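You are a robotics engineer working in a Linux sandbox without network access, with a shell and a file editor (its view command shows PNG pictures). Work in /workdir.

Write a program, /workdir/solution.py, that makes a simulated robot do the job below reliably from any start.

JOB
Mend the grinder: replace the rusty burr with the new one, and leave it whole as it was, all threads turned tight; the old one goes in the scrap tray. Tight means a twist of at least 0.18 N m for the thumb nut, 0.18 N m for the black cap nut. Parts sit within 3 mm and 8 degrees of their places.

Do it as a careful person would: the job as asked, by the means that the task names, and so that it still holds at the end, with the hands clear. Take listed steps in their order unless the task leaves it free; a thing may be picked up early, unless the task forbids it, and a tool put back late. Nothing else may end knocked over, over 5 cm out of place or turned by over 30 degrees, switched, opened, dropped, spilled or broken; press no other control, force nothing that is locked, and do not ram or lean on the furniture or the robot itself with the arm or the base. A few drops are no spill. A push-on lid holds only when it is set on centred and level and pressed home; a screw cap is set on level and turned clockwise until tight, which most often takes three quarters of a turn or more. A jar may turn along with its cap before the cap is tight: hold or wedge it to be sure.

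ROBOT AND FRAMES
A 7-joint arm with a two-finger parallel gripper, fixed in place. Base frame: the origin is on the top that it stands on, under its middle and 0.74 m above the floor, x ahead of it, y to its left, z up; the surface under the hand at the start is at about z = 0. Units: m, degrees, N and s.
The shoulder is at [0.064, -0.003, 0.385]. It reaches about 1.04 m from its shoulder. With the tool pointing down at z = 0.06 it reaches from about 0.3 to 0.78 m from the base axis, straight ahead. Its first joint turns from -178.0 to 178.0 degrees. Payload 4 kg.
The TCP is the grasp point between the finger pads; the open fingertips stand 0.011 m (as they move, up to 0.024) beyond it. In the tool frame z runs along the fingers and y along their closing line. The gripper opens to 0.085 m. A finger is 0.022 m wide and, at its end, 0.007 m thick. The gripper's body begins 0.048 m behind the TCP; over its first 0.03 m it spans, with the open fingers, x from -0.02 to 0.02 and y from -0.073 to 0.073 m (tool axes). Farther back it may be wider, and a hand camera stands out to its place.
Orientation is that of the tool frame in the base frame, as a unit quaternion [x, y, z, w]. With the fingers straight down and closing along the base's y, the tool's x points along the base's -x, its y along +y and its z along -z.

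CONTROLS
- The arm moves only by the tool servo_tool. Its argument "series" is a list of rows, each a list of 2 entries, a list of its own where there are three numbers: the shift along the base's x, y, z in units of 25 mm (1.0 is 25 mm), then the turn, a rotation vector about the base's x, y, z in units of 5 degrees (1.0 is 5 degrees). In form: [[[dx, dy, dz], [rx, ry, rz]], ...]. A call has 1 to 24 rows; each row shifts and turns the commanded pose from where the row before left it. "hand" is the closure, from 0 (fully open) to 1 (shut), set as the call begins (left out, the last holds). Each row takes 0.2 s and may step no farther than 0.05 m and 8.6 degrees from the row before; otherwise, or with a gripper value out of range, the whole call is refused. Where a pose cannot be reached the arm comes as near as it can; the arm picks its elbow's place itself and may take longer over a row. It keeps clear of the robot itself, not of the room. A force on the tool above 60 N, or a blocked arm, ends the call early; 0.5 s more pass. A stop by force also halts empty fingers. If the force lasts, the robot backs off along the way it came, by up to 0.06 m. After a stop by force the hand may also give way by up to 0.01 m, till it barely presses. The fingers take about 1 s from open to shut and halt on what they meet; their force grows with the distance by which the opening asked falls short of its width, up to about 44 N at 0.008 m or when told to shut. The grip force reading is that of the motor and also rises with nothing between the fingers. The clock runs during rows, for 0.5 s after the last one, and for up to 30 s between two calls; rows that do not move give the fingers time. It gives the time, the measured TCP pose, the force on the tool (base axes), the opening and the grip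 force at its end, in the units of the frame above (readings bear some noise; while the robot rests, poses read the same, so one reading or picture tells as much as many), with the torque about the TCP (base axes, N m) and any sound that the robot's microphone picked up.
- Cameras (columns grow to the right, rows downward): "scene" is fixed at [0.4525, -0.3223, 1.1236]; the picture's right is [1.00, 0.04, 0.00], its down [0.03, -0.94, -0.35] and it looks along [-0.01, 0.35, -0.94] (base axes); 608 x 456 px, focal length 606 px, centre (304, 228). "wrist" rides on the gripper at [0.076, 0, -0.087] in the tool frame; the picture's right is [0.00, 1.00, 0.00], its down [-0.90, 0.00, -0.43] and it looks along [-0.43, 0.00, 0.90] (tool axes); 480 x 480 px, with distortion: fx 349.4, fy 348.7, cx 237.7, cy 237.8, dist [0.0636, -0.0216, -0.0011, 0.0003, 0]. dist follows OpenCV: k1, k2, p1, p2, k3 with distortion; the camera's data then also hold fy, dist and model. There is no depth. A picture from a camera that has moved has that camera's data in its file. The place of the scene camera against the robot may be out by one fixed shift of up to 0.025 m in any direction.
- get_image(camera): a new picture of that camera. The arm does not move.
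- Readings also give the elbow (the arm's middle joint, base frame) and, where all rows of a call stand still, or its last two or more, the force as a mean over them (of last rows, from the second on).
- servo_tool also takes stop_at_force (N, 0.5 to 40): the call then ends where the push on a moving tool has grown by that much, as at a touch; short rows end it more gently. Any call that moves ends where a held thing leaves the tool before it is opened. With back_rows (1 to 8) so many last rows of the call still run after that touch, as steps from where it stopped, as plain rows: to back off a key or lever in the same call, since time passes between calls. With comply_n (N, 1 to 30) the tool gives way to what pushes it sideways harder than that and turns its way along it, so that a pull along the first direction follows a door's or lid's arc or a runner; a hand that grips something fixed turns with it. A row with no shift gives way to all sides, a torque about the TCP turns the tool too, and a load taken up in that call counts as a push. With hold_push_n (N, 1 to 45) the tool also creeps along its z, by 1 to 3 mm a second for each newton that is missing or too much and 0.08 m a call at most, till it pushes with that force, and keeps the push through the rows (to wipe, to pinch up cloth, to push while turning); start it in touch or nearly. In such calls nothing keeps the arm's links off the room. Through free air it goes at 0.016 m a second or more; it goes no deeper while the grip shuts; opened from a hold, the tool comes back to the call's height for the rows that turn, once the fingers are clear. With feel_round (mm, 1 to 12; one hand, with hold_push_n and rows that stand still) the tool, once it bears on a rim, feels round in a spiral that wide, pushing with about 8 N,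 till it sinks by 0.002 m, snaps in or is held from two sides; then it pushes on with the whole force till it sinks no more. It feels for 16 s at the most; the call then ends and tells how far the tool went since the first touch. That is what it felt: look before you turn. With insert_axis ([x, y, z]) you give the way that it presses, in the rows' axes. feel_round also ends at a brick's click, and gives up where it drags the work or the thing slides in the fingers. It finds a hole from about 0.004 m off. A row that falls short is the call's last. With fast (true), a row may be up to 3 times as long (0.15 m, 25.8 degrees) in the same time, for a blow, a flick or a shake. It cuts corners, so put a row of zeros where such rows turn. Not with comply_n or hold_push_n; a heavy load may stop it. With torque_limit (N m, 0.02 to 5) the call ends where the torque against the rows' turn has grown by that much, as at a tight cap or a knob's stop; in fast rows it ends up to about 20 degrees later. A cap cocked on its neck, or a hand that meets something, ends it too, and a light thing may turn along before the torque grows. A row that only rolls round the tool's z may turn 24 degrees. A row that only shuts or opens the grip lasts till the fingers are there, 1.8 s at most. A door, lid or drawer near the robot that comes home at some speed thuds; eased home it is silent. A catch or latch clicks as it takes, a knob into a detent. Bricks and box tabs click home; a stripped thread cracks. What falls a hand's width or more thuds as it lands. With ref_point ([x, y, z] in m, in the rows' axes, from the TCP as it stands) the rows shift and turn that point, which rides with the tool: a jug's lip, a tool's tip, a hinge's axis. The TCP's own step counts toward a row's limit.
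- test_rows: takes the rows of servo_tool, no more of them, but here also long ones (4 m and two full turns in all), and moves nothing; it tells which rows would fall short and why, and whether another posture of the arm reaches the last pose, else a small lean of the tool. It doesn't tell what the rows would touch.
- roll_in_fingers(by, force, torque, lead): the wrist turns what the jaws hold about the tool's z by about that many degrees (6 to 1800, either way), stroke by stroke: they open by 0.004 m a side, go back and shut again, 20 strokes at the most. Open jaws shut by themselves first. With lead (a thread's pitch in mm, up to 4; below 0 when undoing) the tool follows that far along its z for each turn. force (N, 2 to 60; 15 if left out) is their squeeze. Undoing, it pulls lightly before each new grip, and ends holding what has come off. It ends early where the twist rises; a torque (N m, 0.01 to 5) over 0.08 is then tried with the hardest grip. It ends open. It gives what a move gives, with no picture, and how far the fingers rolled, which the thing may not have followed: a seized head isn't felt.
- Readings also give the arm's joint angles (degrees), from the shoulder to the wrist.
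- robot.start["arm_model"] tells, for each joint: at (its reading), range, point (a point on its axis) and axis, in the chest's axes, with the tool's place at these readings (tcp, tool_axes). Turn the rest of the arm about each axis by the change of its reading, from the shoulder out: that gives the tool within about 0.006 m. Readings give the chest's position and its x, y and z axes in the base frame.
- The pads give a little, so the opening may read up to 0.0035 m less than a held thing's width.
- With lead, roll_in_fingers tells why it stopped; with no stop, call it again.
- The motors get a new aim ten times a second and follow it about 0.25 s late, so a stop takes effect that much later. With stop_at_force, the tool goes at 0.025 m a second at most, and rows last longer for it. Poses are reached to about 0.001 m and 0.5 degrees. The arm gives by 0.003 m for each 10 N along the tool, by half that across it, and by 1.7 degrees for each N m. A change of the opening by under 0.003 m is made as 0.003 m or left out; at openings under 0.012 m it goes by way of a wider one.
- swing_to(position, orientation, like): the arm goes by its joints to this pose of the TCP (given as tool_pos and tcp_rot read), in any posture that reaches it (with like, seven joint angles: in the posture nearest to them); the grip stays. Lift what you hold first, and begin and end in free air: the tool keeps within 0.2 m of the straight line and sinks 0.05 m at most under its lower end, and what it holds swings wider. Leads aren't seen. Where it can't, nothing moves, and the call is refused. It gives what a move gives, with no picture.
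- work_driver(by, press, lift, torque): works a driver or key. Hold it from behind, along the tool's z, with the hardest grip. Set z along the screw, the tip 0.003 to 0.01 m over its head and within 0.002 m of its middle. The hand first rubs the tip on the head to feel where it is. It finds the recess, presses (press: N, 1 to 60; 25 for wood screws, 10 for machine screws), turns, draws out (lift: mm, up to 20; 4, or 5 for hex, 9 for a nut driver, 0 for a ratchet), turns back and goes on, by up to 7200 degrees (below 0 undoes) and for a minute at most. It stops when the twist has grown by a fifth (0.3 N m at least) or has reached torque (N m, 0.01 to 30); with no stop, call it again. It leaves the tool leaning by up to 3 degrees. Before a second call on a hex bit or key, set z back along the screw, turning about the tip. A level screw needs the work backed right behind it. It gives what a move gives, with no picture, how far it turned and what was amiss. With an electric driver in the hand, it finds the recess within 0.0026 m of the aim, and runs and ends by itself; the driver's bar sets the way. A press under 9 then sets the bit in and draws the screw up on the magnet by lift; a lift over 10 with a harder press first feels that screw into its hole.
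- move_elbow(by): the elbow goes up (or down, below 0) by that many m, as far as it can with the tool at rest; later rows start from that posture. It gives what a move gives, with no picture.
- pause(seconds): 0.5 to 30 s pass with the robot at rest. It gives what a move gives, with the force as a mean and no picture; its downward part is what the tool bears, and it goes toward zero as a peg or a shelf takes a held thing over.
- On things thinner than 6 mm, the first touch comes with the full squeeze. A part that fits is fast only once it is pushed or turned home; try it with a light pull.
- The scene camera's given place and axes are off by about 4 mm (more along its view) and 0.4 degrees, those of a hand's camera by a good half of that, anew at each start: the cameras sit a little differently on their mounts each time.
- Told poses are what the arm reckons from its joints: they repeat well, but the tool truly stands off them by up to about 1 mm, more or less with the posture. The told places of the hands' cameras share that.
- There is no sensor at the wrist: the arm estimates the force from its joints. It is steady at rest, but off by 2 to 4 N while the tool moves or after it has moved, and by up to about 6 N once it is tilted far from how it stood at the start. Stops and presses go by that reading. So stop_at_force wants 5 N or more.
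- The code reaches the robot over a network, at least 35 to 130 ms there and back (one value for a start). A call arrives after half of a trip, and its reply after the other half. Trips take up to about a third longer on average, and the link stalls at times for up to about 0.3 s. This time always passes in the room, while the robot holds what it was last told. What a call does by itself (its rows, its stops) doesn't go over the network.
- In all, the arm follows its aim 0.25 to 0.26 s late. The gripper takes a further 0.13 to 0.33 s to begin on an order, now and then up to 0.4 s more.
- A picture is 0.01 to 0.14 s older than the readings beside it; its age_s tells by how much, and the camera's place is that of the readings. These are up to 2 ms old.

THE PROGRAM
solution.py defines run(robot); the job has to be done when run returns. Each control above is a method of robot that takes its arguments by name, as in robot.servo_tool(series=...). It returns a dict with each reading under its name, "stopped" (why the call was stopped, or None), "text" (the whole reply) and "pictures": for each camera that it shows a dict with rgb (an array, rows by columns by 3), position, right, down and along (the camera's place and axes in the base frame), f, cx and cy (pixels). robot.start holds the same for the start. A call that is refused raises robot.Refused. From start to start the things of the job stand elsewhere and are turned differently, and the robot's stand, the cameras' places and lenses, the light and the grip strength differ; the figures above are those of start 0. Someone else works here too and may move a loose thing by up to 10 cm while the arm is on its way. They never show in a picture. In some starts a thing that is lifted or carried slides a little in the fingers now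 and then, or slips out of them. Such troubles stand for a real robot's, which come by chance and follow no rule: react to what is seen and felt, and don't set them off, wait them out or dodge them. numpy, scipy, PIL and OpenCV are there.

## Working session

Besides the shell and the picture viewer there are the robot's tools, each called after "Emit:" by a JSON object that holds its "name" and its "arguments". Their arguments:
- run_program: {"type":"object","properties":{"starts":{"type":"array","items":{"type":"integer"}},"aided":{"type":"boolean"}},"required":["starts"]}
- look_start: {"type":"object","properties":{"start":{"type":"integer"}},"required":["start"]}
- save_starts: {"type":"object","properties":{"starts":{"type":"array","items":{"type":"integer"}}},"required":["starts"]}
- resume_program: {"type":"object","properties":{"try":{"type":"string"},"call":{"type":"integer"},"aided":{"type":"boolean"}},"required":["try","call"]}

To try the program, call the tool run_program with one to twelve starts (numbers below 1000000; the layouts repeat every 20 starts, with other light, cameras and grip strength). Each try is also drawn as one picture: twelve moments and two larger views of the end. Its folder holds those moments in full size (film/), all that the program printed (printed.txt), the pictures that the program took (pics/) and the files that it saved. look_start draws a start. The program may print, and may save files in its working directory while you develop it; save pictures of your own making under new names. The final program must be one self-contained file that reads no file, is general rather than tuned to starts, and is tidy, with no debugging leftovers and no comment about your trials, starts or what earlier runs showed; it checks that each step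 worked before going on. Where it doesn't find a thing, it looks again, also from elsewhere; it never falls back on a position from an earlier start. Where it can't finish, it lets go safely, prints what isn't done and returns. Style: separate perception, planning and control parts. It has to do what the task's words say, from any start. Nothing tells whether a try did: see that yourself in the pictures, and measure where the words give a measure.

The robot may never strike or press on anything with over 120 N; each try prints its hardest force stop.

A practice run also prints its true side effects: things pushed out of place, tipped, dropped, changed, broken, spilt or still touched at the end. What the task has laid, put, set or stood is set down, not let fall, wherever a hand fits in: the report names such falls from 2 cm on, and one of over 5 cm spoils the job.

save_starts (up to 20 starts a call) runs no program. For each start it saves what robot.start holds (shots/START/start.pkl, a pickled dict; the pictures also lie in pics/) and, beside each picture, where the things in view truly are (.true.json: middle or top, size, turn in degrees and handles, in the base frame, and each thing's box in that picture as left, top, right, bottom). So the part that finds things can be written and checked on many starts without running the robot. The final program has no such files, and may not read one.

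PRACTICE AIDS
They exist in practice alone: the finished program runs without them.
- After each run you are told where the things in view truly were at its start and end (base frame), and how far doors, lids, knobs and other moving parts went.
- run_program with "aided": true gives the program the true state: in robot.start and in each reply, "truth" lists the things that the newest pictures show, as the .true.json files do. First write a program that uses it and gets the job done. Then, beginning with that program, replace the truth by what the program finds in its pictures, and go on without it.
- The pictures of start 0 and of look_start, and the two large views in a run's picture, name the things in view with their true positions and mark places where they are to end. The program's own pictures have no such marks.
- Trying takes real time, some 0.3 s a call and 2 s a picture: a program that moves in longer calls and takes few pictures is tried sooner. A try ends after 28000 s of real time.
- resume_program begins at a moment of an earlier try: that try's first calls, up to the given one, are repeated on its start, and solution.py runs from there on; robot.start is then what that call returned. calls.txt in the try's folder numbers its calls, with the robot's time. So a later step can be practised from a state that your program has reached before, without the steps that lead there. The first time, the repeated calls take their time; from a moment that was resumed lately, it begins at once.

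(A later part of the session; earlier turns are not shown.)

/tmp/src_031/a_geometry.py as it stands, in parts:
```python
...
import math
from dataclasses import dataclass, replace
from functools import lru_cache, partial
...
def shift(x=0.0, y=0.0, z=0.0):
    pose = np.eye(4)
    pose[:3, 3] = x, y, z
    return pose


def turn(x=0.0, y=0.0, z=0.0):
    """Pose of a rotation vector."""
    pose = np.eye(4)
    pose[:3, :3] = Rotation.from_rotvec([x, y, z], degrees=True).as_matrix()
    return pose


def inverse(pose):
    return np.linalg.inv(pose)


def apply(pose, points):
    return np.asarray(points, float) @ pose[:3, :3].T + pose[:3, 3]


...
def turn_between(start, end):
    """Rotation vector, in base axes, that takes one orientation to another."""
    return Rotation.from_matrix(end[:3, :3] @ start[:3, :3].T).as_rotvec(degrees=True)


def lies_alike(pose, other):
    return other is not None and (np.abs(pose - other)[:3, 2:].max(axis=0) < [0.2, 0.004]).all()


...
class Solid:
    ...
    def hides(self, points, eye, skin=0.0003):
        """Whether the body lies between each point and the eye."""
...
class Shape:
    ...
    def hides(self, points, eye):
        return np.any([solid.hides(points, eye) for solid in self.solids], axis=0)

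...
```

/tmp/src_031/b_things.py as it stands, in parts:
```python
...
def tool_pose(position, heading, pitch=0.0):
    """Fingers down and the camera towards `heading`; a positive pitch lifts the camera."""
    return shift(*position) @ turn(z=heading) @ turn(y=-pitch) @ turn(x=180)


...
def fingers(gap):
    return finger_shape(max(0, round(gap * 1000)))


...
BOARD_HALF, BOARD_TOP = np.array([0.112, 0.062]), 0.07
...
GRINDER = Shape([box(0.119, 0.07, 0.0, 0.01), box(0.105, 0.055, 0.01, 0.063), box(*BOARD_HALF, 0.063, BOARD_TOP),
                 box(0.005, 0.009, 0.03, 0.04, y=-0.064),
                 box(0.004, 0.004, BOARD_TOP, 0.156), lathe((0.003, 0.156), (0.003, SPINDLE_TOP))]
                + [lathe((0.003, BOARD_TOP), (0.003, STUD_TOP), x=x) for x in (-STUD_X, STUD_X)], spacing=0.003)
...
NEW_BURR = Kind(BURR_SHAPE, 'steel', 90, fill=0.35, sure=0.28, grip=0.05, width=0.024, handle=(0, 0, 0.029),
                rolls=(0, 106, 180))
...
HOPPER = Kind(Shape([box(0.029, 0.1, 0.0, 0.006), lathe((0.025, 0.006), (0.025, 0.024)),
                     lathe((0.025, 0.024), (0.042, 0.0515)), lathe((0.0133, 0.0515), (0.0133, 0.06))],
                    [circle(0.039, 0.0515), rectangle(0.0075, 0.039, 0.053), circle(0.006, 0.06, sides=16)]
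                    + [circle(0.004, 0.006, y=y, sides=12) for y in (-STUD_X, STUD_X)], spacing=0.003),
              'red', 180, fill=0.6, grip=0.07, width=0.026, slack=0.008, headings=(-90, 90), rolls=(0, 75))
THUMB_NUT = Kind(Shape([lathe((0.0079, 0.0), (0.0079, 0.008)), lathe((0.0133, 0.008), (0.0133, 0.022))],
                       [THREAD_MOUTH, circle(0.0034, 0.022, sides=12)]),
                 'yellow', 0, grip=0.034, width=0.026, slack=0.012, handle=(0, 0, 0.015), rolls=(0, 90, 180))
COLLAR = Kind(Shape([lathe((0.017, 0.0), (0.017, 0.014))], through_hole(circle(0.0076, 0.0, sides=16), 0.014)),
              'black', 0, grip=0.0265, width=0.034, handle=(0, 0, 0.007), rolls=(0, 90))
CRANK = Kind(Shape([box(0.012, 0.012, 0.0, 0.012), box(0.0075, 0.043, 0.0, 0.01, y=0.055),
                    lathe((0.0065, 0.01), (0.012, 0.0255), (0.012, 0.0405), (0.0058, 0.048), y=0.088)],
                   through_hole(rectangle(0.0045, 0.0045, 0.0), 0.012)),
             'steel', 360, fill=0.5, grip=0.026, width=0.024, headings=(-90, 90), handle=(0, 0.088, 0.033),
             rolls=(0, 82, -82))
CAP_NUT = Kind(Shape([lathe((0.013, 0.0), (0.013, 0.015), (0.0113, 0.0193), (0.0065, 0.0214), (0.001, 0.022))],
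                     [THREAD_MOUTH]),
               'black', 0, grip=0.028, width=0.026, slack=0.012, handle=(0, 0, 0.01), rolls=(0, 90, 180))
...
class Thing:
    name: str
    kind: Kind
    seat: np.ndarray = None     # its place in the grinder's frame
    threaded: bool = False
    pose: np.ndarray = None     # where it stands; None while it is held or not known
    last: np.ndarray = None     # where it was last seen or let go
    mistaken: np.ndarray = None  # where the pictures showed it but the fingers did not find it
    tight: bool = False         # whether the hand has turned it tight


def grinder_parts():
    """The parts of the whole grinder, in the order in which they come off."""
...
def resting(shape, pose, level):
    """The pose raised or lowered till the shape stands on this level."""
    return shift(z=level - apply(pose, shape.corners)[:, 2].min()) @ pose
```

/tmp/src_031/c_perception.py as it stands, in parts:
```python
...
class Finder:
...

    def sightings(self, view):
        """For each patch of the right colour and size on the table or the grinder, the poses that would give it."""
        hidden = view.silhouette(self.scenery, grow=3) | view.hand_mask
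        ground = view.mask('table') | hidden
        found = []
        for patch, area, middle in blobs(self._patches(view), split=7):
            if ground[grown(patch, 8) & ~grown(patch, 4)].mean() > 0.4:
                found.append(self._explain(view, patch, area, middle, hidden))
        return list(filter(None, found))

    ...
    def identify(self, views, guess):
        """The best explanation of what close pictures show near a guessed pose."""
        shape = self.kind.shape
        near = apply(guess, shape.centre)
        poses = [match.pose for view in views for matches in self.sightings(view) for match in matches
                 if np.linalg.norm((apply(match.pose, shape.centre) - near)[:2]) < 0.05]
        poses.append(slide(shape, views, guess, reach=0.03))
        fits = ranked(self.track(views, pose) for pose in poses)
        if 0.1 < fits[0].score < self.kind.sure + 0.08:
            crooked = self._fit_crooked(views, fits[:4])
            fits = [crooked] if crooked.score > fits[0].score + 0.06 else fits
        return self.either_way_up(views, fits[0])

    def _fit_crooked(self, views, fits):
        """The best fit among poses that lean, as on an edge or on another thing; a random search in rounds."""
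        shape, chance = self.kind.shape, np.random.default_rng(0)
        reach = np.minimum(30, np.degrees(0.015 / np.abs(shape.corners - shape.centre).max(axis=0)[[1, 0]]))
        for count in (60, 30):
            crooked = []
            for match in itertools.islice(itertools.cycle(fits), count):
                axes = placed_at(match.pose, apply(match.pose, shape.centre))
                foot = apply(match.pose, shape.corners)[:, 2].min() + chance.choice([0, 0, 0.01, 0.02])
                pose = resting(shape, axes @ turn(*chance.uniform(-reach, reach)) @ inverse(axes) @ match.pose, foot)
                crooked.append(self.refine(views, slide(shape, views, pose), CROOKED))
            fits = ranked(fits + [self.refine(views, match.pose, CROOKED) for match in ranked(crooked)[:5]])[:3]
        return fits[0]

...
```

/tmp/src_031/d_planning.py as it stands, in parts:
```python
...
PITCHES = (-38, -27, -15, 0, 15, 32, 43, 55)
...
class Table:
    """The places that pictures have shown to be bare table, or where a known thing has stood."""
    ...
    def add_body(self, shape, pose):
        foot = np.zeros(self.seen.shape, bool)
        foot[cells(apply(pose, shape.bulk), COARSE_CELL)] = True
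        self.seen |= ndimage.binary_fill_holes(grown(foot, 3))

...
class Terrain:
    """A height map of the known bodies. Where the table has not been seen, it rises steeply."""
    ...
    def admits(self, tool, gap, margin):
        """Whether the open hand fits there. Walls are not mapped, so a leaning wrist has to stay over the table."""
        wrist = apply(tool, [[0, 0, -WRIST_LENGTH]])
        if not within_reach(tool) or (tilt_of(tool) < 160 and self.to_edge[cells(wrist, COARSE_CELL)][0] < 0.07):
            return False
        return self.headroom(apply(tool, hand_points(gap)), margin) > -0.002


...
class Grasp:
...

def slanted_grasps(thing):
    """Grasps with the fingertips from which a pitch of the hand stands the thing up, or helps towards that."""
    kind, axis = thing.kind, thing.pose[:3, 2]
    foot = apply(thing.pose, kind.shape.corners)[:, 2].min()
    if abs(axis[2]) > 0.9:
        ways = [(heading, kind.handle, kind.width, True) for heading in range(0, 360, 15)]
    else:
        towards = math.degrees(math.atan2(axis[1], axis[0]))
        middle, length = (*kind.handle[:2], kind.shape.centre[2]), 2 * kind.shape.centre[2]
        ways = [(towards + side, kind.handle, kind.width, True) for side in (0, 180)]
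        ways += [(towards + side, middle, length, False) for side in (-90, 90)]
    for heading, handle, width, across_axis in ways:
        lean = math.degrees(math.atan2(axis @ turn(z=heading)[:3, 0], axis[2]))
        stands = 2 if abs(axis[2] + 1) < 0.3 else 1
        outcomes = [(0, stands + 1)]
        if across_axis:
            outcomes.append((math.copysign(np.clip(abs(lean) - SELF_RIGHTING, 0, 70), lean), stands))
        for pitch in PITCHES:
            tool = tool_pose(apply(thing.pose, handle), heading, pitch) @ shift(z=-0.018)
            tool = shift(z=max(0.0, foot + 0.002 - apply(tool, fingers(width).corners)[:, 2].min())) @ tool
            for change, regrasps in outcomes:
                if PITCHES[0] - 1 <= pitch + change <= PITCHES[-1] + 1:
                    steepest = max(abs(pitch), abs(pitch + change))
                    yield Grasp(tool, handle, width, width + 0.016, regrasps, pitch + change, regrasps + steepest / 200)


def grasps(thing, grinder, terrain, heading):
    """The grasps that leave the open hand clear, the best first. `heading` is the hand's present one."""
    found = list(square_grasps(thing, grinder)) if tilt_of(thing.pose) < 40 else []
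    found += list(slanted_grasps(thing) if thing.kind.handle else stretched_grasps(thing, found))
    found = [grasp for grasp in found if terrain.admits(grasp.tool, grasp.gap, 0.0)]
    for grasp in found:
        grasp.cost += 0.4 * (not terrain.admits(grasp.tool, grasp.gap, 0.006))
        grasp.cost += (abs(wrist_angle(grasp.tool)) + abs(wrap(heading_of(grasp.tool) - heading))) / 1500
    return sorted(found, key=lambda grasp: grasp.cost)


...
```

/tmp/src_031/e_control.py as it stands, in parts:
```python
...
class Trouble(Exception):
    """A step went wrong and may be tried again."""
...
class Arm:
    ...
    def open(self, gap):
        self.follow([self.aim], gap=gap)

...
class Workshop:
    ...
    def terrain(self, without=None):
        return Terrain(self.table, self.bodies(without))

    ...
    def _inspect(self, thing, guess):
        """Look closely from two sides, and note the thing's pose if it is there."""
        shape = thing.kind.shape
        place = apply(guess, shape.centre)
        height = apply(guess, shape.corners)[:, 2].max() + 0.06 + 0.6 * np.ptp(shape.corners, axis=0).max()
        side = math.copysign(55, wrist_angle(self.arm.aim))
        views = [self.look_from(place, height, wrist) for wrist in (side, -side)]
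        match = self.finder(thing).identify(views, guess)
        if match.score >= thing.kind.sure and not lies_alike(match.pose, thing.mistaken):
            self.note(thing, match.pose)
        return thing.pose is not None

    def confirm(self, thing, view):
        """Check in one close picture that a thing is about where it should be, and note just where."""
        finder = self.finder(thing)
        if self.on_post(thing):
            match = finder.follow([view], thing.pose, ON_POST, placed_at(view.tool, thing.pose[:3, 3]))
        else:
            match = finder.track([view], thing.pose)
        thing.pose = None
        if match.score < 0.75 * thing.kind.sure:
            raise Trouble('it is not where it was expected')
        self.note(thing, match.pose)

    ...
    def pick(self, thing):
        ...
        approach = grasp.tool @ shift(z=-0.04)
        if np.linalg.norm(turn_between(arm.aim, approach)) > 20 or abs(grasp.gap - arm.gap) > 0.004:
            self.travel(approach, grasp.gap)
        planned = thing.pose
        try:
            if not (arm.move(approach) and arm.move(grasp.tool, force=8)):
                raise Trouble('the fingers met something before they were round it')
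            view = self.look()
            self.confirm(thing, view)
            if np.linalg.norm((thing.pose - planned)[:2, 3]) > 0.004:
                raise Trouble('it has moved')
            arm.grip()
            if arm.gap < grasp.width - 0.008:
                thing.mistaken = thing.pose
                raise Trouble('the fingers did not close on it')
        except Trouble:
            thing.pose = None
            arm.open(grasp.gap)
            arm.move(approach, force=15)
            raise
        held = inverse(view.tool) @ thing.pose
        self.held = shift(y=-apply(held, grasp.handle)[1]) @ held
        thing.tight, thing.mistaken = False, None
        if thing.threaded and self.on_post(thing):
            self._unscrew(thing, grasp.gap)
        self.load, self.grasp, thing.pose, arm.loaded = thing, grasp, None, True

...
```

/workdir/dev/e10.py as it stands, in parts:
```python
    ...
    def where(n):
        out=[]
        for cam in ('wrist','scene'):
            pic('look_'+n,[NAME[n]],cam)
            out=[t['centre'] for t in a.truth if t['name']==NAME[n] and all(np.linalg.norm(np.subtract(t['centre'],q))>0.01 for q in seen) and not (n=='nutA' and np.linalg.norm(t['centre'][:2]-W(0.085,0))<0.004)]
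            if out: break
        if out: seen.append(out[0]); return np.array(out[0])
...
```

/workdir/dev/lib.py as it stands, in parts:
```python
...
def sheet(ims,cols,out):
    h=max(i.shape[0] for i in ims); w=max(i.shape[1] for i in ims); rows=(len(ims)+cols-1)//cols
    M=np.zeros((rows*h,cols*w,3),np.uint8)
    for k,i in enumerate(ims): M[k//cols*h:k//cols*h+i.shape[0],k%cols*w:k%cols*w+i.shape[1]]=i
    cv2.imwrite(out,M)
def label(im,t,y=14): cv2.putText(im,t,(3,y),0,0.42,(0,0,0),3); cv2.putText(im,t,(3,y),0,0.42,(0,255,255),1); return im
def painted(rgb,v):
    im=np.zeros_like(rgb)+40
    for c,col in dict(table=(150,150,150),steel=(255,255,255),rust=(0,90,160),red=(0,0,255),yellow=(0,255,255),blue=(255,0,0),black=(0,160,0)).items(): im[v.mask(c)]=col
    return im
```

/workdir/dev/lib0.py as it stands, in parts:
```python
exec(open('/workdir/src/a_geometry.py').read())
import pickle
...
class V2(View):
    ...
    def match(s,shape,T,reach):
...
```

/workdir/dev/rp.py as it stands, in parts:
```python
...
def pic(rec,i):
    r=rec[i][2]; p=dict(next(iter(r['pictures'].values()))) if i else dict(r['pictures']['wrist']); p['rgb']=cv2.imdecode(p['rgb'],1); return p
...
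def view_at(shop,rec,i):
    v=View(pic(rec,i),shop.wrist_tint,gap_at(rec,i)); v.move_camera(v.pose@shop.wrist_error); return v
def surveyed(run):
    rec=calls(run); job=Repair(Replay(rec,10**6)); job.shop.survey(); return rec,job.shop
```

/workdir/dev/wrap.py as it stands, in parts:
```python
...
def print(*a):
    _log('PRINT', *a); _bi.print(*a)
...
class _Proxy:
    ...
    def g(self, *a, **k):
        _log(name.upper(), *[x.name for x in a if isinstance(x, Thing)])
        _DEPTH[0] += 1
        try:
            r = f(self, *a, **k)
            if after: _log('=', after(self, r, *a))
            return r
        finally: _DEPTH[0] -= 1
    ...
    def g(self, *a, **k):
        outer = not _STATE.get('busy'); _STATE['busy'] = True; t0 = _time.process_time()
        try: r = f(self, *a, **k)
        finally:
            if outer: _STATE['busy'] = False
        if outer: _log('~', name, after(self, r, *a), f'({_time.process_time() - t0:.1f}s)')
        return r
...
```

```bash
cd /workdir; cat > dev/t28.py <<'E'
exec(open('/workdir/dev/rp.py').read())
ims=[]
for a in sys.argv[1:]:
    run,*ids=a.split(':'); rec,shop=surveyed(run)
    for i in map(int,ids):
        p=pic(rec,i); v=view_at(shop,rec,i)
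        ims+= [label(cv2.resize(p['rgb'][:,:,::-1],(360,360)),f'{run} {i}'),cv2.resize(painted(p['rgb'],v),(360,360))]
sheet(ims,4,'/workdir/v/b.png')
E
python dev/t28.py 031_start40:427 031_start46:491:607:90
```

```text
(no output)
```

View /workdir/v/b.png

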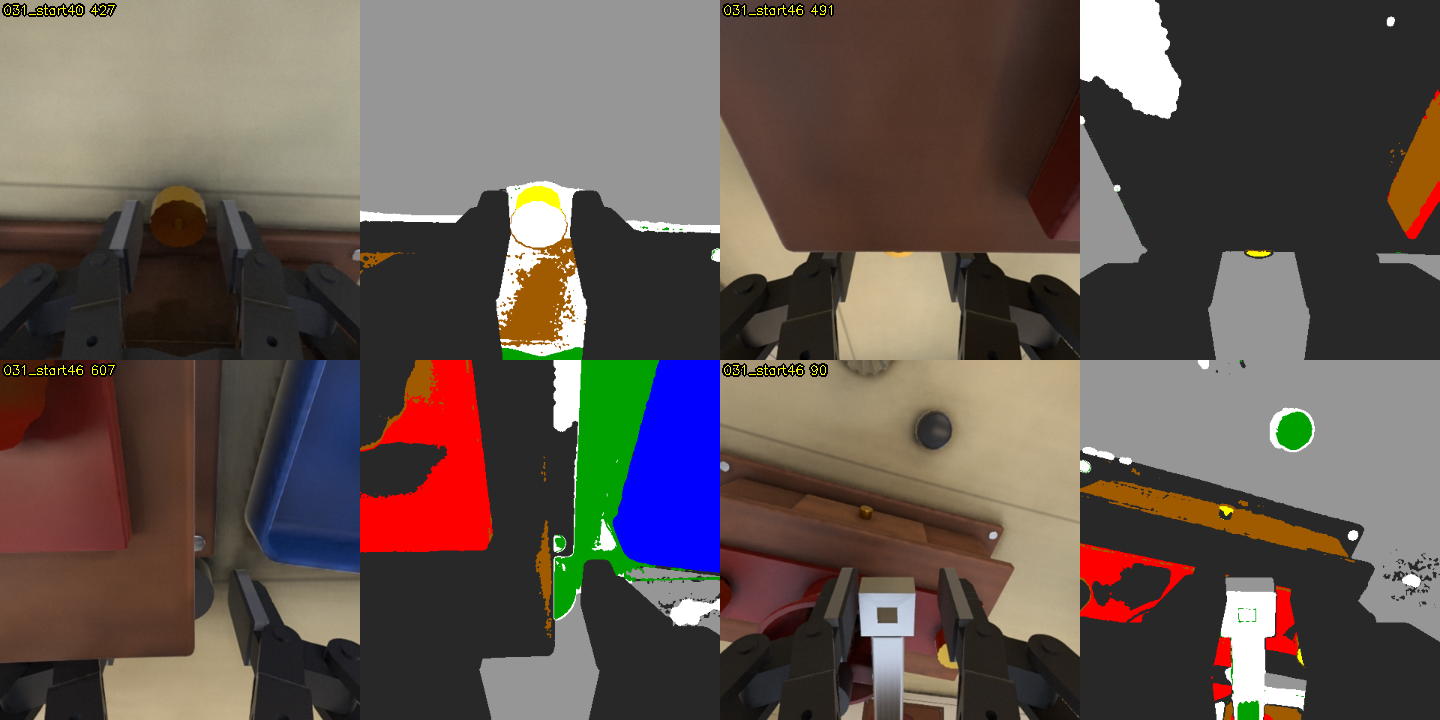

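```bash
cd /workdir; python - <<'E'
def sub(p,old,new,n=1):
    s=open(p).read(); assert s.count(old)==n,(p,old,s.count(old)); open(p,'w').write(s.replace(old,new))
D='src/d_planning.py'
sub(D,'''def slanted_grasps(thing):''','''def fingertips_at(thing, handle, width, heading, pitch, lift=0.002):
    """The hand with its fingertips round a point of the thing, but `lift` above what that lies on."""
    tool = tool_pose(apply(thing.pose, handle), heading, pitch) @ shift(z=-0.018)
    foot, tips = apply(thing.pose, thing.kind.shape.corners), apply(tool, fingers(width).corners)
    return shift(z=max(0.0, foot[:, 2].min() + lift - tips[:, 2].min())) @ tool


def slanted_grasps(thing):''')
sub(D,"""    foot = apply(thing.pose, kind.shape.corners)[:, 2].min()
    if abs(axis[2]) > 0.9:""","""    if abs(axis[2]) > 0.9:""")
sub(D,"""            tool = tool_pose(apply(thing.pose, handle), heading, pitch) @ shift(z=-0.018)
            tool = shift(z=max(0.0, foot + 0.002 - apply(tool, fingers(width).corners)[:, 2].min())) @ tool
            for change""","""            tool = fingertips_at(thing, handle, width, heading, pitch)
            for change""")
sub(D,'''def grasps(thing, grinder, terrain, heading):''','''def loose_grasps(thing):
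    """Grasps from any side, which only serve to fetch the thing out of a tight place."""
    for heading in range(0, 360, 10):
        axes = inverse(thing.pose) @ shift(*apply(thing.pose, thing.kind.handle)) @ turn(z=heading)
        x, y, _ = apply(inverse(axes), thing.kind.shape.points).T
        across = y[np.abs(x) < 0.013]
        handle, width = apply(axes, [0, (across.min() + across.max()) / 2, 0]), np.ptp(across)
        for pitch, lift in itertools.product(PITCHES if width < 0.06 else (), (0.002, 0.011)):
            tool = fingertips_at(thing, handle, width, heading, pitch, lift)
            yield Grasp(tool, handle, 0.018, width + 0.012, 3, pitch, 3 + abs(pitch) / 200 + 20 * lift + 10 * width)


def grasps(thing, grinder, terrain, heading):''')
sub(D,"""    found = [grasp for grasp in found if terrain.admits(grasp.tool, grasp.gap, 0.0)]
    for grasp in found:
""","""    found = [grasp for grasp in found if terrain.admits(grasp.tool, grasp.gap, 0.0)]
    if thing.kind.handle and (thing.failed_grasps or not found):
        found += [grasp for grasp in loose_grasps(thing) if terrain.admits(grasp.tool, grasp.gap, 0.0)]
    for grasp in found:
        grasp.cost += 1.5 * sum(alike(grasp.tool, tool, 0.01, 20) for tool in thing.failed_grasps)
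""")
A='src/a_geometry.py'
sub(A,'''def lies_alike(pose, other):
    return other is not None and (np.abs(pose - other)[:3, 2:].max(axis=0) < [0.2, 0.004]).all()
''','''def alike(pose, other, distance, angle):
    return np.linalg.norm((pose - other)[:3, 3]) < distance and np.linalg.norm(turn_between(pose, other)) < angle
''')
sub(A,"from dataclasses import dataclass, replace","from dataclasses import dataclass, field, replace")
B='src/b_things.py'
sub(B,"""    mistaken: np.ndarray = None  # where the pictures showed it but the fingers did not find it
    tight: bool = False         # whether the hand has turned it tight
""","""    tight: bool = False         # whether the hand has turned it tight
    failed_grasps: list = field(default_factory=list)       # poses of the hand, since it last held the thing
    empty_places: list = field(default_factory=list)        # where pictures showed it but the fingers found nothing
""")
E_='src/e_control.py'
sub(E_,"""        if match.score >= thing.kind.sure and not lies_alike(match.pose, thing.mistaken):
""","""        disproved = sum(alike(match.pose, pose, 0.005, 181) for pose in thing.empty_places) > 1
        if match.score >= thing.kind.sure and not disproved:
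""")
sub(E_,'''    def confirm(self, thing, view):
        """Check in one close picture that a thing is about where it should be, and note just where."""
        finder = self.finder(thing)
''','''    def confirm(self, thing, view, rigour=0.75):
        """Check in one close picture that a thing is about where it should be, and note just where."""
        finder = self.finder(thing)
        if finder.hidden(view, thing.pose):
            return
''')
sub(E_,"        if match.score < 0.75 * thing.kind.sure:\n            raise Trouble('it is not where","        if match.score < rigour * thing.kind.sure:\n            raise Trouble('it is not where")
sub(E_,"""            self.confirm(thing, view)
            if np.linalg""","""            self.confirm(thing, view, rigour=0.35)
            if np.linalg""")
sub(E_,"""                thing.mistaken = thing.pose
""","""                thing.empty_places.append(thing.pose)
""")
sub(E_,"""        except Trouble:
            thing.pose = None
            arm.open(grasp.gap)""","""        except Trouble:
            thing.pose = None
            thing.failed_grasps.append(grasp.tool)
            arm.open(grasp.gap)""")
sub(E_,"        thing.tight, thing.mistaken = False, None\n","        thing.tight, thing.failed_grasps, thing.empty_places = False, [], []\n")
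P='src/c_perception.py'
sub(P,'''    def sightings(self, view):''','''    def hidden(self, view, pose):
        """Whether known bodies would hide much of the thing in this pose."""
        points = apply(pose, self.kind.shape.points)
        behind = [shape.hides(apply(inverse(other), points), apply(inverse(other), view.pose[:3, 3]))
                  for shape, other in self.scenery]
        return np.any(behind, axis=0).mean() > 0.5

    def sightings(self, view):''')
sub(P,"""        if 0.1 < fits[0].score < self.kind.sure + 0.08:
""","""        raised = apply(fits[0].pose, shape.corners)[:, 2].min() > 0.01
        if fits[0].score > 0.1 and (raised or fits[0].score < self.kind.sure + 0.08):
""")
sub(P,"""                pose = resting(shape, axes @ turn(*chance.uniform(-reach, reach)) @ inverse(axes) @ match.pose, foot)
""","""                lean = turn(*chance.uniform(-reach, reach) * chance.choice([0, 1, 1, 1]))
                pose = resting(shape, axes @ lean @ inverse(axes) @ match.pose, foot)
""")
E
dev/mk.sh dev
cat > dev/t29.py <<'E'
exec(open('/workdir/dev/rp.py').read())
rng=np.random.default_rng(1)
for run in sys.argv[1:]:
    rec,shop=surveyed(run); g=shop.grinder
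    hop=[(HOPPER.shape,g@shift(z=BOARD_TOP)@turn(z=90))]
    T=Terrain(shop.table,[(GRINDER,g)]+hop)
    out=[]
    for name,K in (('thumb',THUMB_NUT),('cap',CAP_NUT),('collar',COLLAR),('burr',NEW_BURR),('crank',CRANK)):
        res=[]; t0=time.time()
        for i in range(24):
            pose=resting(K.shape,turn(z=rng.uniform(0,360))@turn(y=rng.choice(K.rolls)),0)
            c=apply(pose,K.shape.corners); side=rng.integers(4); gap=rng.uniform(0,0.008)
            if side<2: s=1-2*side; pose=shift(rng.uniform(-.11,.11)-c[:,0].mean(),s*(0.07+gap)-(c[:,1].min() if s>0 else c[:,1].max()))@pose
            else: s=5-2*side; pose=shift(s*(0.119+gap)-(c[:,0].min() if s>0 else c[:,0].max()),rng.uniform(-.06,.06)-c[:,1].mean())@pose
            th=Thing(name,K,shift(z=0.144),pose=g@pose)
            tb=Table(); tb.seen=shop.table.seen.copy(); tb.add_body(K.shape,th.pose)
            G=grasps(th,g,Terrain(tb,[(GRINDER,g)]+hop),0); res.append(G[0].regrasps if G else 9)
        out.append(f"{name} {''.join(map(str,sorted(res)))}")
    print(run[-3:],' '.join(out),flush=True)
E
python dev/t29.py 025_start121 025_start124 025_start125 025_start135
```

```text
1838 solution.py
121 thumb 000000222222233333333333 cap 000000000122222223333333 collar 000000011122222223333339 burr 000000000012222222233333 crank 011111111111112222222233
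124 thumb 000001222222233333333333 cap 000000022222223333333333 collar 000000000000122222223333 burr 000000000000001222222233 crank 000111111111222222222333
125 thumb 000000011122222223333333 cap 000001111222222223333333 collar 000000000000112222223333 burr 000000001112222222233333 crank 000001111112222222222233
135 thumb 000000000022222233333333 cap 000000011111222222333333 collar 000000000011122222222233 burr 000001111122222333333333 crank 001111111111222222222222
```

```bash
cd /workdir; ls; ls src dev; wc -l src/*; cat dev/mk.sh; ls runs | tail -30
```

```text
data
dev
pics
runs
shots
solution.py
src
start0
v
dev:
around.sh
base.py
drop.py
e1.py
e10.py
e2.py
e3.py
e4.py
e5.py
e6.py
e7.py
e8.py
e9.py
last.sh
lib.py
lib0.py
low.py
mk.sh
mont.py
recm.py
resume.py
rl.py
rp.py
short.py
show.sh
stats.py
strokes.py
t1.py
t10.py
t11.py
t12.py
t13.py
t14.py
t15.py
t16.py
t17.py
t18.py
t19.py
t2.py
t20.py
t21.py
t22.py
t23.py
t24.py
t25.py
t26.py
t27.py
t28.py
t29.py
t3.py
t4.py
t5.py
t6.py
t7.py
t8.py
t9.py
t9b.py
tip.py
wrap.py

src:
a_geometry.py
b_things.py
c_perception.py
d_planning.py
e_control.py
  171 src/a_geometry.py
  168 src/b_things.py
  431 src/c_perception.py
  273 src/d_planning.py
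  685 src/e_control.py
 1728 total
#!/bin/bash
# mk.sh dev [extra] | final
cd /workdir
if [ "$1" = final ]; then cat src/*.py > solution.py; else cat src/*.py dev/wrap.py $2 > solution.py; fi
python -c "import solution" && wc -l solution.py
022_start12
023_start12
024_start12
025_start121
025_start122
025_start124
025_start125
025_start126
025_start128
025_start129
025_start130
025_start131
025_start132
025_start133
025_start135
026_start135
027_start125
028_start135
029_start125
030_start135
031_start40
031_start42
031_start43
031_start44
031_start45
031_start46
031_start47
031_start49
031_start55
031_start57
```

```bash
cd /workdir; cat src/a_geometry.py src/b_things.py
```

```text
"""Replace the rusty burr of a hand grinder.

The file has four parts: geometry (shapes of the things and of the hand), perception
(finding those shapes in pictures), planning (grasps, parking places and paths) and
control (arm motions and the steps of the job). Lengths are in m and angles in degrees;
a pose is a 4 x 4 matrix in the base frame.
"""
import contextlib
import itertools
import math
from dataclasses import dataclass, field, replace
from functools import lru_cache, partial

import cv2
import numpy as np
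from scipy import ndimage
from scipy.spatial import ConvexHull
from scipy.spatial.transform import Rotation


# ======================================================================================
# Geometry
# ======================================================================================

UP = np.array([0.0, 0.0, 1.0])


def unit(vector):
    return vector / np.maximum(np.linalg.norm(vector, axis=-1, keepdims=True), 1e-12)


def wrap(angle, period=360.0):
    return (angle + period / 2) % period - period / 2


def shift(x=0.0, y=0.0, z=0.0):
    pose = np.eye(4)
    pose[:3, 3] = x, y, z
    return pose


def turn(x=0.0, y=0.0, z=0.0):
    """Pose of a rotation vector."""
    pose = np.eye(4)
    pose[:3, :3] = Rotation.from_rotvec([x, y, z], degrees=True).as_matrix()
    return pose


def inverse(pose):
    return np.linalg.inv(pose)


def apply(pose, points):
    return np.asarray(points, float) @ pose[:3, :3].T + pose[:3, 3]


def placed_at(pose, position):
    """The same orientation at another position."""
    pose = pose.copy()
    pose[:3, 3] = position
    return pose


def yaw_of(pose):
    return math.degrees(math.atan2(-pose[0, 1], pose[1, 1]))


def tilt_of(pose):
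    return math.degrees(math.acos(np.clip(pose[2, 2], -1, 1)))


def turn_between(start, end):
    """Rotation vector, in base axes, that takes one orientation to another."""
    return Rotation.from_matrix(end[:3, :3] @ start[:3, :3].T).as_rotvec(degrees=True)


def alike(pose, other, distance, angle):
    return np.linalg.norm((pose - other)[:3, 3]) < distance and np.linalg.norm(turn_between(pose, other)) < angle


def tilted(pose, about, tilt):
    """The pose turned about a point of its own frame, by the least that gives it this tilt."""
    axis = np.cross(pose[:3, 2], UP)
    pivot = shift(*apply(pose, about))
    return pivot @ turn(*unit(axis) * (tilt_of(pose) - tilt)) @ inverse(pivot) @ pose


def circle(radius, z, x=0.0, y=0.0, sides=32):
    angles = np.arange(sides) * 2 * np.pi / sides
    return np.column_stack([x + radius * np.cos(angles), y + radius * np.sin(angles), np.full(sides, z)])


def rectangle(half_x, half_y, z, x=0.0, y=0.0):
    return np.array([[x + i * half_x, y + j * half_y, z] for i, j in ((1, 1), (-1, 1), (-1, -1), (1, -1))])


class Solid:
    """A convex body."""

    def __init__(self, *corners):
        self.corners = np.vstack(corners)
        self.hull = ConvexHull(self.corners)
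        self.planes = np.unique(self.hull.equations.round(7), axis=0)

    def edges(self):
        """Each edge as its two ends and the normals of the two faces that meet there."""
        normals = self.hull.equations[:, :3]
        for i, (face, neighbours) in enumerate(zip(self.hull.simplices, self.hull.neighbors)):
            for k, j in enumerate(neighbours):
                if j > i and normals[i] @ normals[j] < 0.9999:
                    yield (*self.corners[np.delete(face, k)], normals[i], normals[j])

    def contains(self, points, skin=0.0003):
        return (points @ self.planes[:, :3].T + self.planes[:, 3]).max(axis=1) < -skin

    def hides(self, points, eye, skin=0.0003):
        """Whether the body lies between each point and the eye."""
        outside = points @ self.planes[:, :3].T + self.planes[:, 3] + skin
        rate = (eye - points) @ self.planes[:, :3].T
        crossing = -outside / np.where(np.abs(rate) < 1e-12, 1e-12, rate)
        enter = np.where(rate < 0, crossing, 0.0).max(axis=1)
        leave = np.where(rate >= 0, crossing, 1.0).min(axis=1)
        return np.maximum(enter, 0.0) < leave


def box(half_x, half_y, bottom, top, x=0.0, y=0.0):
    return Solid(rectangle(half_x, half_y, bottom, x, y), rectangle(half_x, half_y, top, x, y))


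def lathe(*profile, x=0.0, y=0.0):
    """A round body from (radius, height) pairs."""
    return Solid(*(circle(radius, z, x, y) for radius, z in profile))


class Shape:
    """Convex solids and flat loops (holes, rims), with points sampled along all their edges.

    A loop runs anticlockwise when seen from the side on which it is visible.
    """

    def __init__(self, solids, loops=(), spacing=0.002):
        self.solids, self.loops = solids, loops
        self.corners = np.vstack([solid.corners for solid in solids])
        self.centre = (self.corners.min(axis=0) + self.corners.max(axis=0)) / 2
        edges = [(*edge, False) for solid in solids for edge in solid.edges()]
        for loop in loops:
            normal = unit(np.cross(loop[1] - loop[0], loop[2] - loop[1]))
            edges += [(a, b, normal, normal, True) for a, b in zip(loop, np.roll(loop, 1, axis=0))]
        samples = []
        for a, b, left, right, drawn in edges:
            length = np.linalg.norm(b - a)
            count = max(1, round(length / spacing))
            for step in (np.arange(count) + 0.5) / count:
                samples.append([*(a + step * (b - a)), *(b - a) / count, *left, *right, drawn or left @ right < 0.5])
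        samples = np.array(samples)
        samples = samples[~np.any([solid.contains(samples[:, :3]) for solid in solids], axis=0)]
        self.points, self.spans, self.left, self.right = np.split(samples[:, :12], 4, axis=1)
        self.sharp = samples[:, 12] > 0
        self.bulk = np.vstack([self.points[::2] * [share, share, 1] for share in (1, 0.66, 0.33, 0.05)])

    def hides(self, points, eye):
        return np.any([solid.hides(points, eye) for solid in self.solids], axis=0)

    def visible_edges(self, eye):
        """Sample points that an eye sees as outline or crease, with the stretch each stands for."""
        sight = unit(eye - self.points)
        left, right = (sight * self.left).sum(axis=1), (sight * self.right).sum(axis=1)
        shown = ((left > 0) != (right > 0)) | (self.sharp & (np.minimum(left, right) > 0.1))
        points, spans = self.points[shown], self.spans[shown]
        seen = ~self.hides(points, eye)
        return points[seen], spans[seen]


# The hand. Its camera stands out on the tool's +x side, which is called its heading.

ARM_AXIS = np.array([0.06, 0.0])
FULL_GAP = 0.0852
CAMERA_MOUNT = shift(0.0758, 0.0, -0.0865) @ turn(y=-25.53) @ turn(z=90)


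def tool_pose(position, heading, pitch=0.0):
    """Fingers down and the camera towards `heading`; a positive pitch lifts the camera."""
    return shift(*position) @ turn(z=heading) @ turn(y=-pitch) @ turn(x=180)


def heading_of(tool):
    return math.degrees(math.atan2(tool[0, 1], -tool[1, 1]))


def bearing_of(point):
    return math.degrees(math.atan2(point[1] - ARM_AXIS[1], point[0] - ARM_AXIS[0]))


def radius_of(point):
    return np.linalg.norm(np.asarray(point)[..., :2] - ARM_AXIS, axis=-1)


def wrist_angle(tool):
    """About where the last joint stands in this pose; it turns 175 degrees either way."""
    return wrap(heading_of(tool) - bearing_of(tool[:3, 3]))


@lru_cache(maxsize=None)
def finger_shape(gap_mm):
    half = gap_mm / 2000
    tip = 0.0245 - 0.0135 * (2 * half / FULL_GAP) ** 2.6
    solids = []
    for side in (1, -1):
        back = side * (half + 0.009)
        solids += [
            box(0.011, 0.0035, tip - 0.038, tip, y=side * (half + 0.0035)),
            Solid(rectangle(0.008, 0.003, tip - 0.010, y=back), rectangle(0.0135, 0.008, tip - 0.040, y=back)),
            Solid(rectangle(0.015, 0.008, tip - 0.042, y=back), rectangle(0.0195, 0.008, -0.062, y=side * 0.016)),
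            Solid(rectangle(0.0135, 0.008, tip - 0.045, y=side * (half + 0.02)),
                  rectangle(0.0135, 0.012, -0.05, y=side * (0.052 + 0.2 * half)))]
    return Shape(solids, spacing=0.005)


def fingers(gap):
    return finger_shape(max(0, round(gap * 1000)))


HAND_BODY = np.vstack([Shape([box(0.02, 0.05, -0.078, -0.048), box(0.035, 0.025, -0.125, -0.075, x=0.066)],
                             spacing=0.01).points]
                      + [circle(0.04 if z > -0.14 else 0.05, z, sides=20) for z in np.arange(-0.08, -0.36, -0.02)])


def hand_points(gap):
    return np.vstack([fingers(gap).points, HAND_BODY])


# The things. Each has its origin under its axis, at its foot; the grinder's x runs through its
# two studs and its crank points along +y.

STUD_X = 0.085
BOARD_HALF, BOARD_TOP = np.array([0.112, 0.062]), 0.07
STUD_TOP, SPINDLE_TOP = 0.087, 0.166
THREAD_PITCH = 0.001
TRAY_FLOOR = 0.004

GRINDER = Shape([box(0.119, 0.07, 0.0, 0.01), box(0.105, 0.055, 0.01, 0.063), box(*BOARD_HALF, 0.063, BOARD_TOP),
                 box(0.005, 0.009, 0.03, 0.04, y=-0.064),
                 box(0.004, 0.004, BOARD_TOP, 0.156), lathe((0.003, 0.156), (0.003, SPINDLE_TOP))]
                + [lathe((0.003, BOARD_TOP), (0.003, STUD_TOP), x=x) for x in (-STUD_X, STUD_X)], spacing=0.003)


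@dataclass(eq=False)
class Kind:
    """What a thing looks like, how it can lie and how it is held."""
    shape: Shape
    colour: str
    symmetry: float             # the turn about its axis after which it looks the same; 0 if round
    fill: float = 0.8           # the share of its outline that shows this colour
    sure: float = 0.33          # the score from which a fit is believed
    grip: float = 0.0           # height of the TCP over its foot when it is held upright
    width: float = 0.0          # between the fingers
    slack: float = 0.016        # how much wider than that the fingers open
    headings: tuple = tuple(range(0, 360, 15))      # of the hand against the thing, the best first
    handle: tuple = None        # where the fingertips can take it when it has fallen over
    rolls: tuple = (0,)         # turns about its y that give the ways it can lie

    def settled(self, pose):
        """About how it comes to lie on the table when it is let go in this pose."""
        tilt = min(np.abs(self.rolls), key=lambda roll: abs(roll - tilt_of(pose)))
        return resting(self.shape, tilted(pose, self.shape.centre, tilt), 0.0)

    def plainest(self, pose, last):
        """Of poses that look the same: a plain ring counts as upright, a long thing as turned least from `last`."""
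        if self.rolls == (0, 90) and tilt_of(pose) > 90:
            return pose @ shift(*2 * self.shape.centre) @ turn(y=180)
        if self.symmetry == 180 and last is not None and pose[:3, 1] @ last[:3, 1] < 0:
            return pose @ turn(z=180)
        return pose


def through_hole(loop, height):
    return [loop + height * UP, loop[::-1]]


THREAD_MOUTH = circle(0.0044, 0.0, sides=12)[::-1]
BURR_SHAPE = Shape([lathe((0.019, 0.0), (0.0215, 0.004), (0.011, 0.024)), lathe((0.012, 0.018), (0.012, 0.036))],
                   through_hole(rectangle(0.0044, 0.0044, 0.0), 0.036))
NEW_BURR = Kind(BURR_SHAPE, 'steel', 90, fill=0.35, sure=0.28, grip=0.05, width=0.024, handle=(0, 0, 0.029),
                rolls=(0, 106, 180))
RUSTY_BURR = replace(NEW_BURR, colour='rust', fill=0.55)
HOPPER = Kind(Shape([box(0.029, 0.1, 0.0, 0.006), lathe((0.025, 0.006), (0.025, 0.024)),
                     lathe((0.025, 0.024), (0.042, 0.0515)), lathe((0.0133, 0.0515), (0.0133, 0.06))],
                    [circle(0.039, 0.0515), rectangle(0.0075, 0.039, 0.053), circle(0.006, 0.06, sides=16)]
                    + [circle(0.004, 0.006, y=y, sides=12) for y in (-STUD_X, STUD_X)], spacing=0.003),
              'red', 180, fill=0.6, grip=0.07, width=0.026, slack=0.008, headings=(-90, 90), rolls=(0, 75))
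THUMB_NUT = Kind(Shape([lathe((0.0079, 0.0), (0.0079, 0.008)), lathe((0.0133, 0.008), (0.0133, 0.022))],
                       [THREAD_MOUTH, circle(0.0034, 0.022, sides=12)]),
                 'yellow', 0, grip=0.034, width=0.026, slack=0.012, handle=(0, 0, 0.015), rolls=(0, 90, 180))
COLLAR = Kind(Shape([lathe((0.017, 0.0), (0.017, 0.014))], through_hole(circle(0.0076, 0.0, sides=16), 0.014)),
              'black', 0, grip=0.0265, width=0.034, handle=(0, 0, 0.007), rolls=(0, 90))
CRANK = Kind(Shape([box(0.012, 0.012, 0.0, 0.012), box(0.0075, 0.043, 0.0, 0.01, y=0.055),
                    lathe((0.0065, 0.01), (0.012, 0.0255), (0.012, 0.0405), (0.0058, 0.048), y=0.088)],
                   through_hole(rectangle(0.0045, 0.0045, 0.0), 0.012)),
             'steel', 360, fill=0.5, grip=0.026, width=0.024, headings=(-90, 90), handle=(0, 0.088, 0.033),
             rolls=(0, 82, -82))
CAP_NUT = Kind(Shape([lathe((0.013, 0.0), (0.013, 0.015), (0.0113, 0.0193), (0.0065, 0.0214), (0.001, 0.022))],
                     [THREAD_MOUTH]),
               'black', 0, grip=0.028, width=0.026, slack=0.012, handle=(0, 0, 0.01), rolls=(0, 90, 180))
TRAY = Kind(Shape([box(0.065, 0.05, 0.0, TRAY_FLOOR)]
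                  + [box(0.0015, 0.05, 0.0, 0.03, x=x) for x in (-0.0635, 0.0635)]
                  + [box(0.065, 0.0015, 0.0, 0.03, y=y) for y in (-0.0485, 0.0485)], spacing=0.004), 'blue', 180)

# The colours that each body may be taken for.
LOOKS = {GRINDER: (), TRAY.shape: (), BURR_SHAPE: ('steel', 'rust'), HOPPER.shape: ('rust',), CRANK.shape: ('steel',),
         THUMB_NUT.shape: ('yellow', 'rust'), COLLAR.shape: ('black', 'steel'), CAP_NUT.shape: ('black', 'steel')}


@dataclass(eq=False)
class Thing:
    name: str
    kind: Kind
    seat: np.ndarray = None     # its place in the grinder's frame
    threaded: bool = False
    pose: np.ndarray = None     # where it stands; None while it is held or not known
    last: np.ndarray = None     # where it was last seen or let go
    tight: bool = False         # whether the hand has turned it tight
    failed_grasps: list = field(default_factory=list)       # poses of the hand, since it last held the thing
    empty_places: list = field(default_factory=list)        # where pictures showed it but the fingers found nothing


def grinder_parts():
    """The parts of the whole grinder, in the order in which they come off."""
    return [Thing('cap nut', CAP_NUT, shift(z=0.156), threaded=True),
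            Thing('crank', CRANK, shift(z=0.144)),
            Thing('collar', COLLAR, shift(z=0.13)),
            Thing('left thumb nut', THUMB_NUT, shift(-STUD_X, 0.0, 0.076), threaded=True),
            Thing('right thumb nut', THUMB_NUT, shift(STUD_X, 0.0, 0.076), threaded=True),
            Thing('hopper', HOPPER, shift(z=BOARD_TOP) @ turn(z=90)),
            Thing('rusty burr', RUSTY_BURR, shift(z=BOARD_TOP))]


def resting(shape, pose, level):
    """The pose raised or lowered till the shape stands on this level."""
    return shift(z=level - apply(pose, shape.corners)[:, 2].min()) @ pose
```

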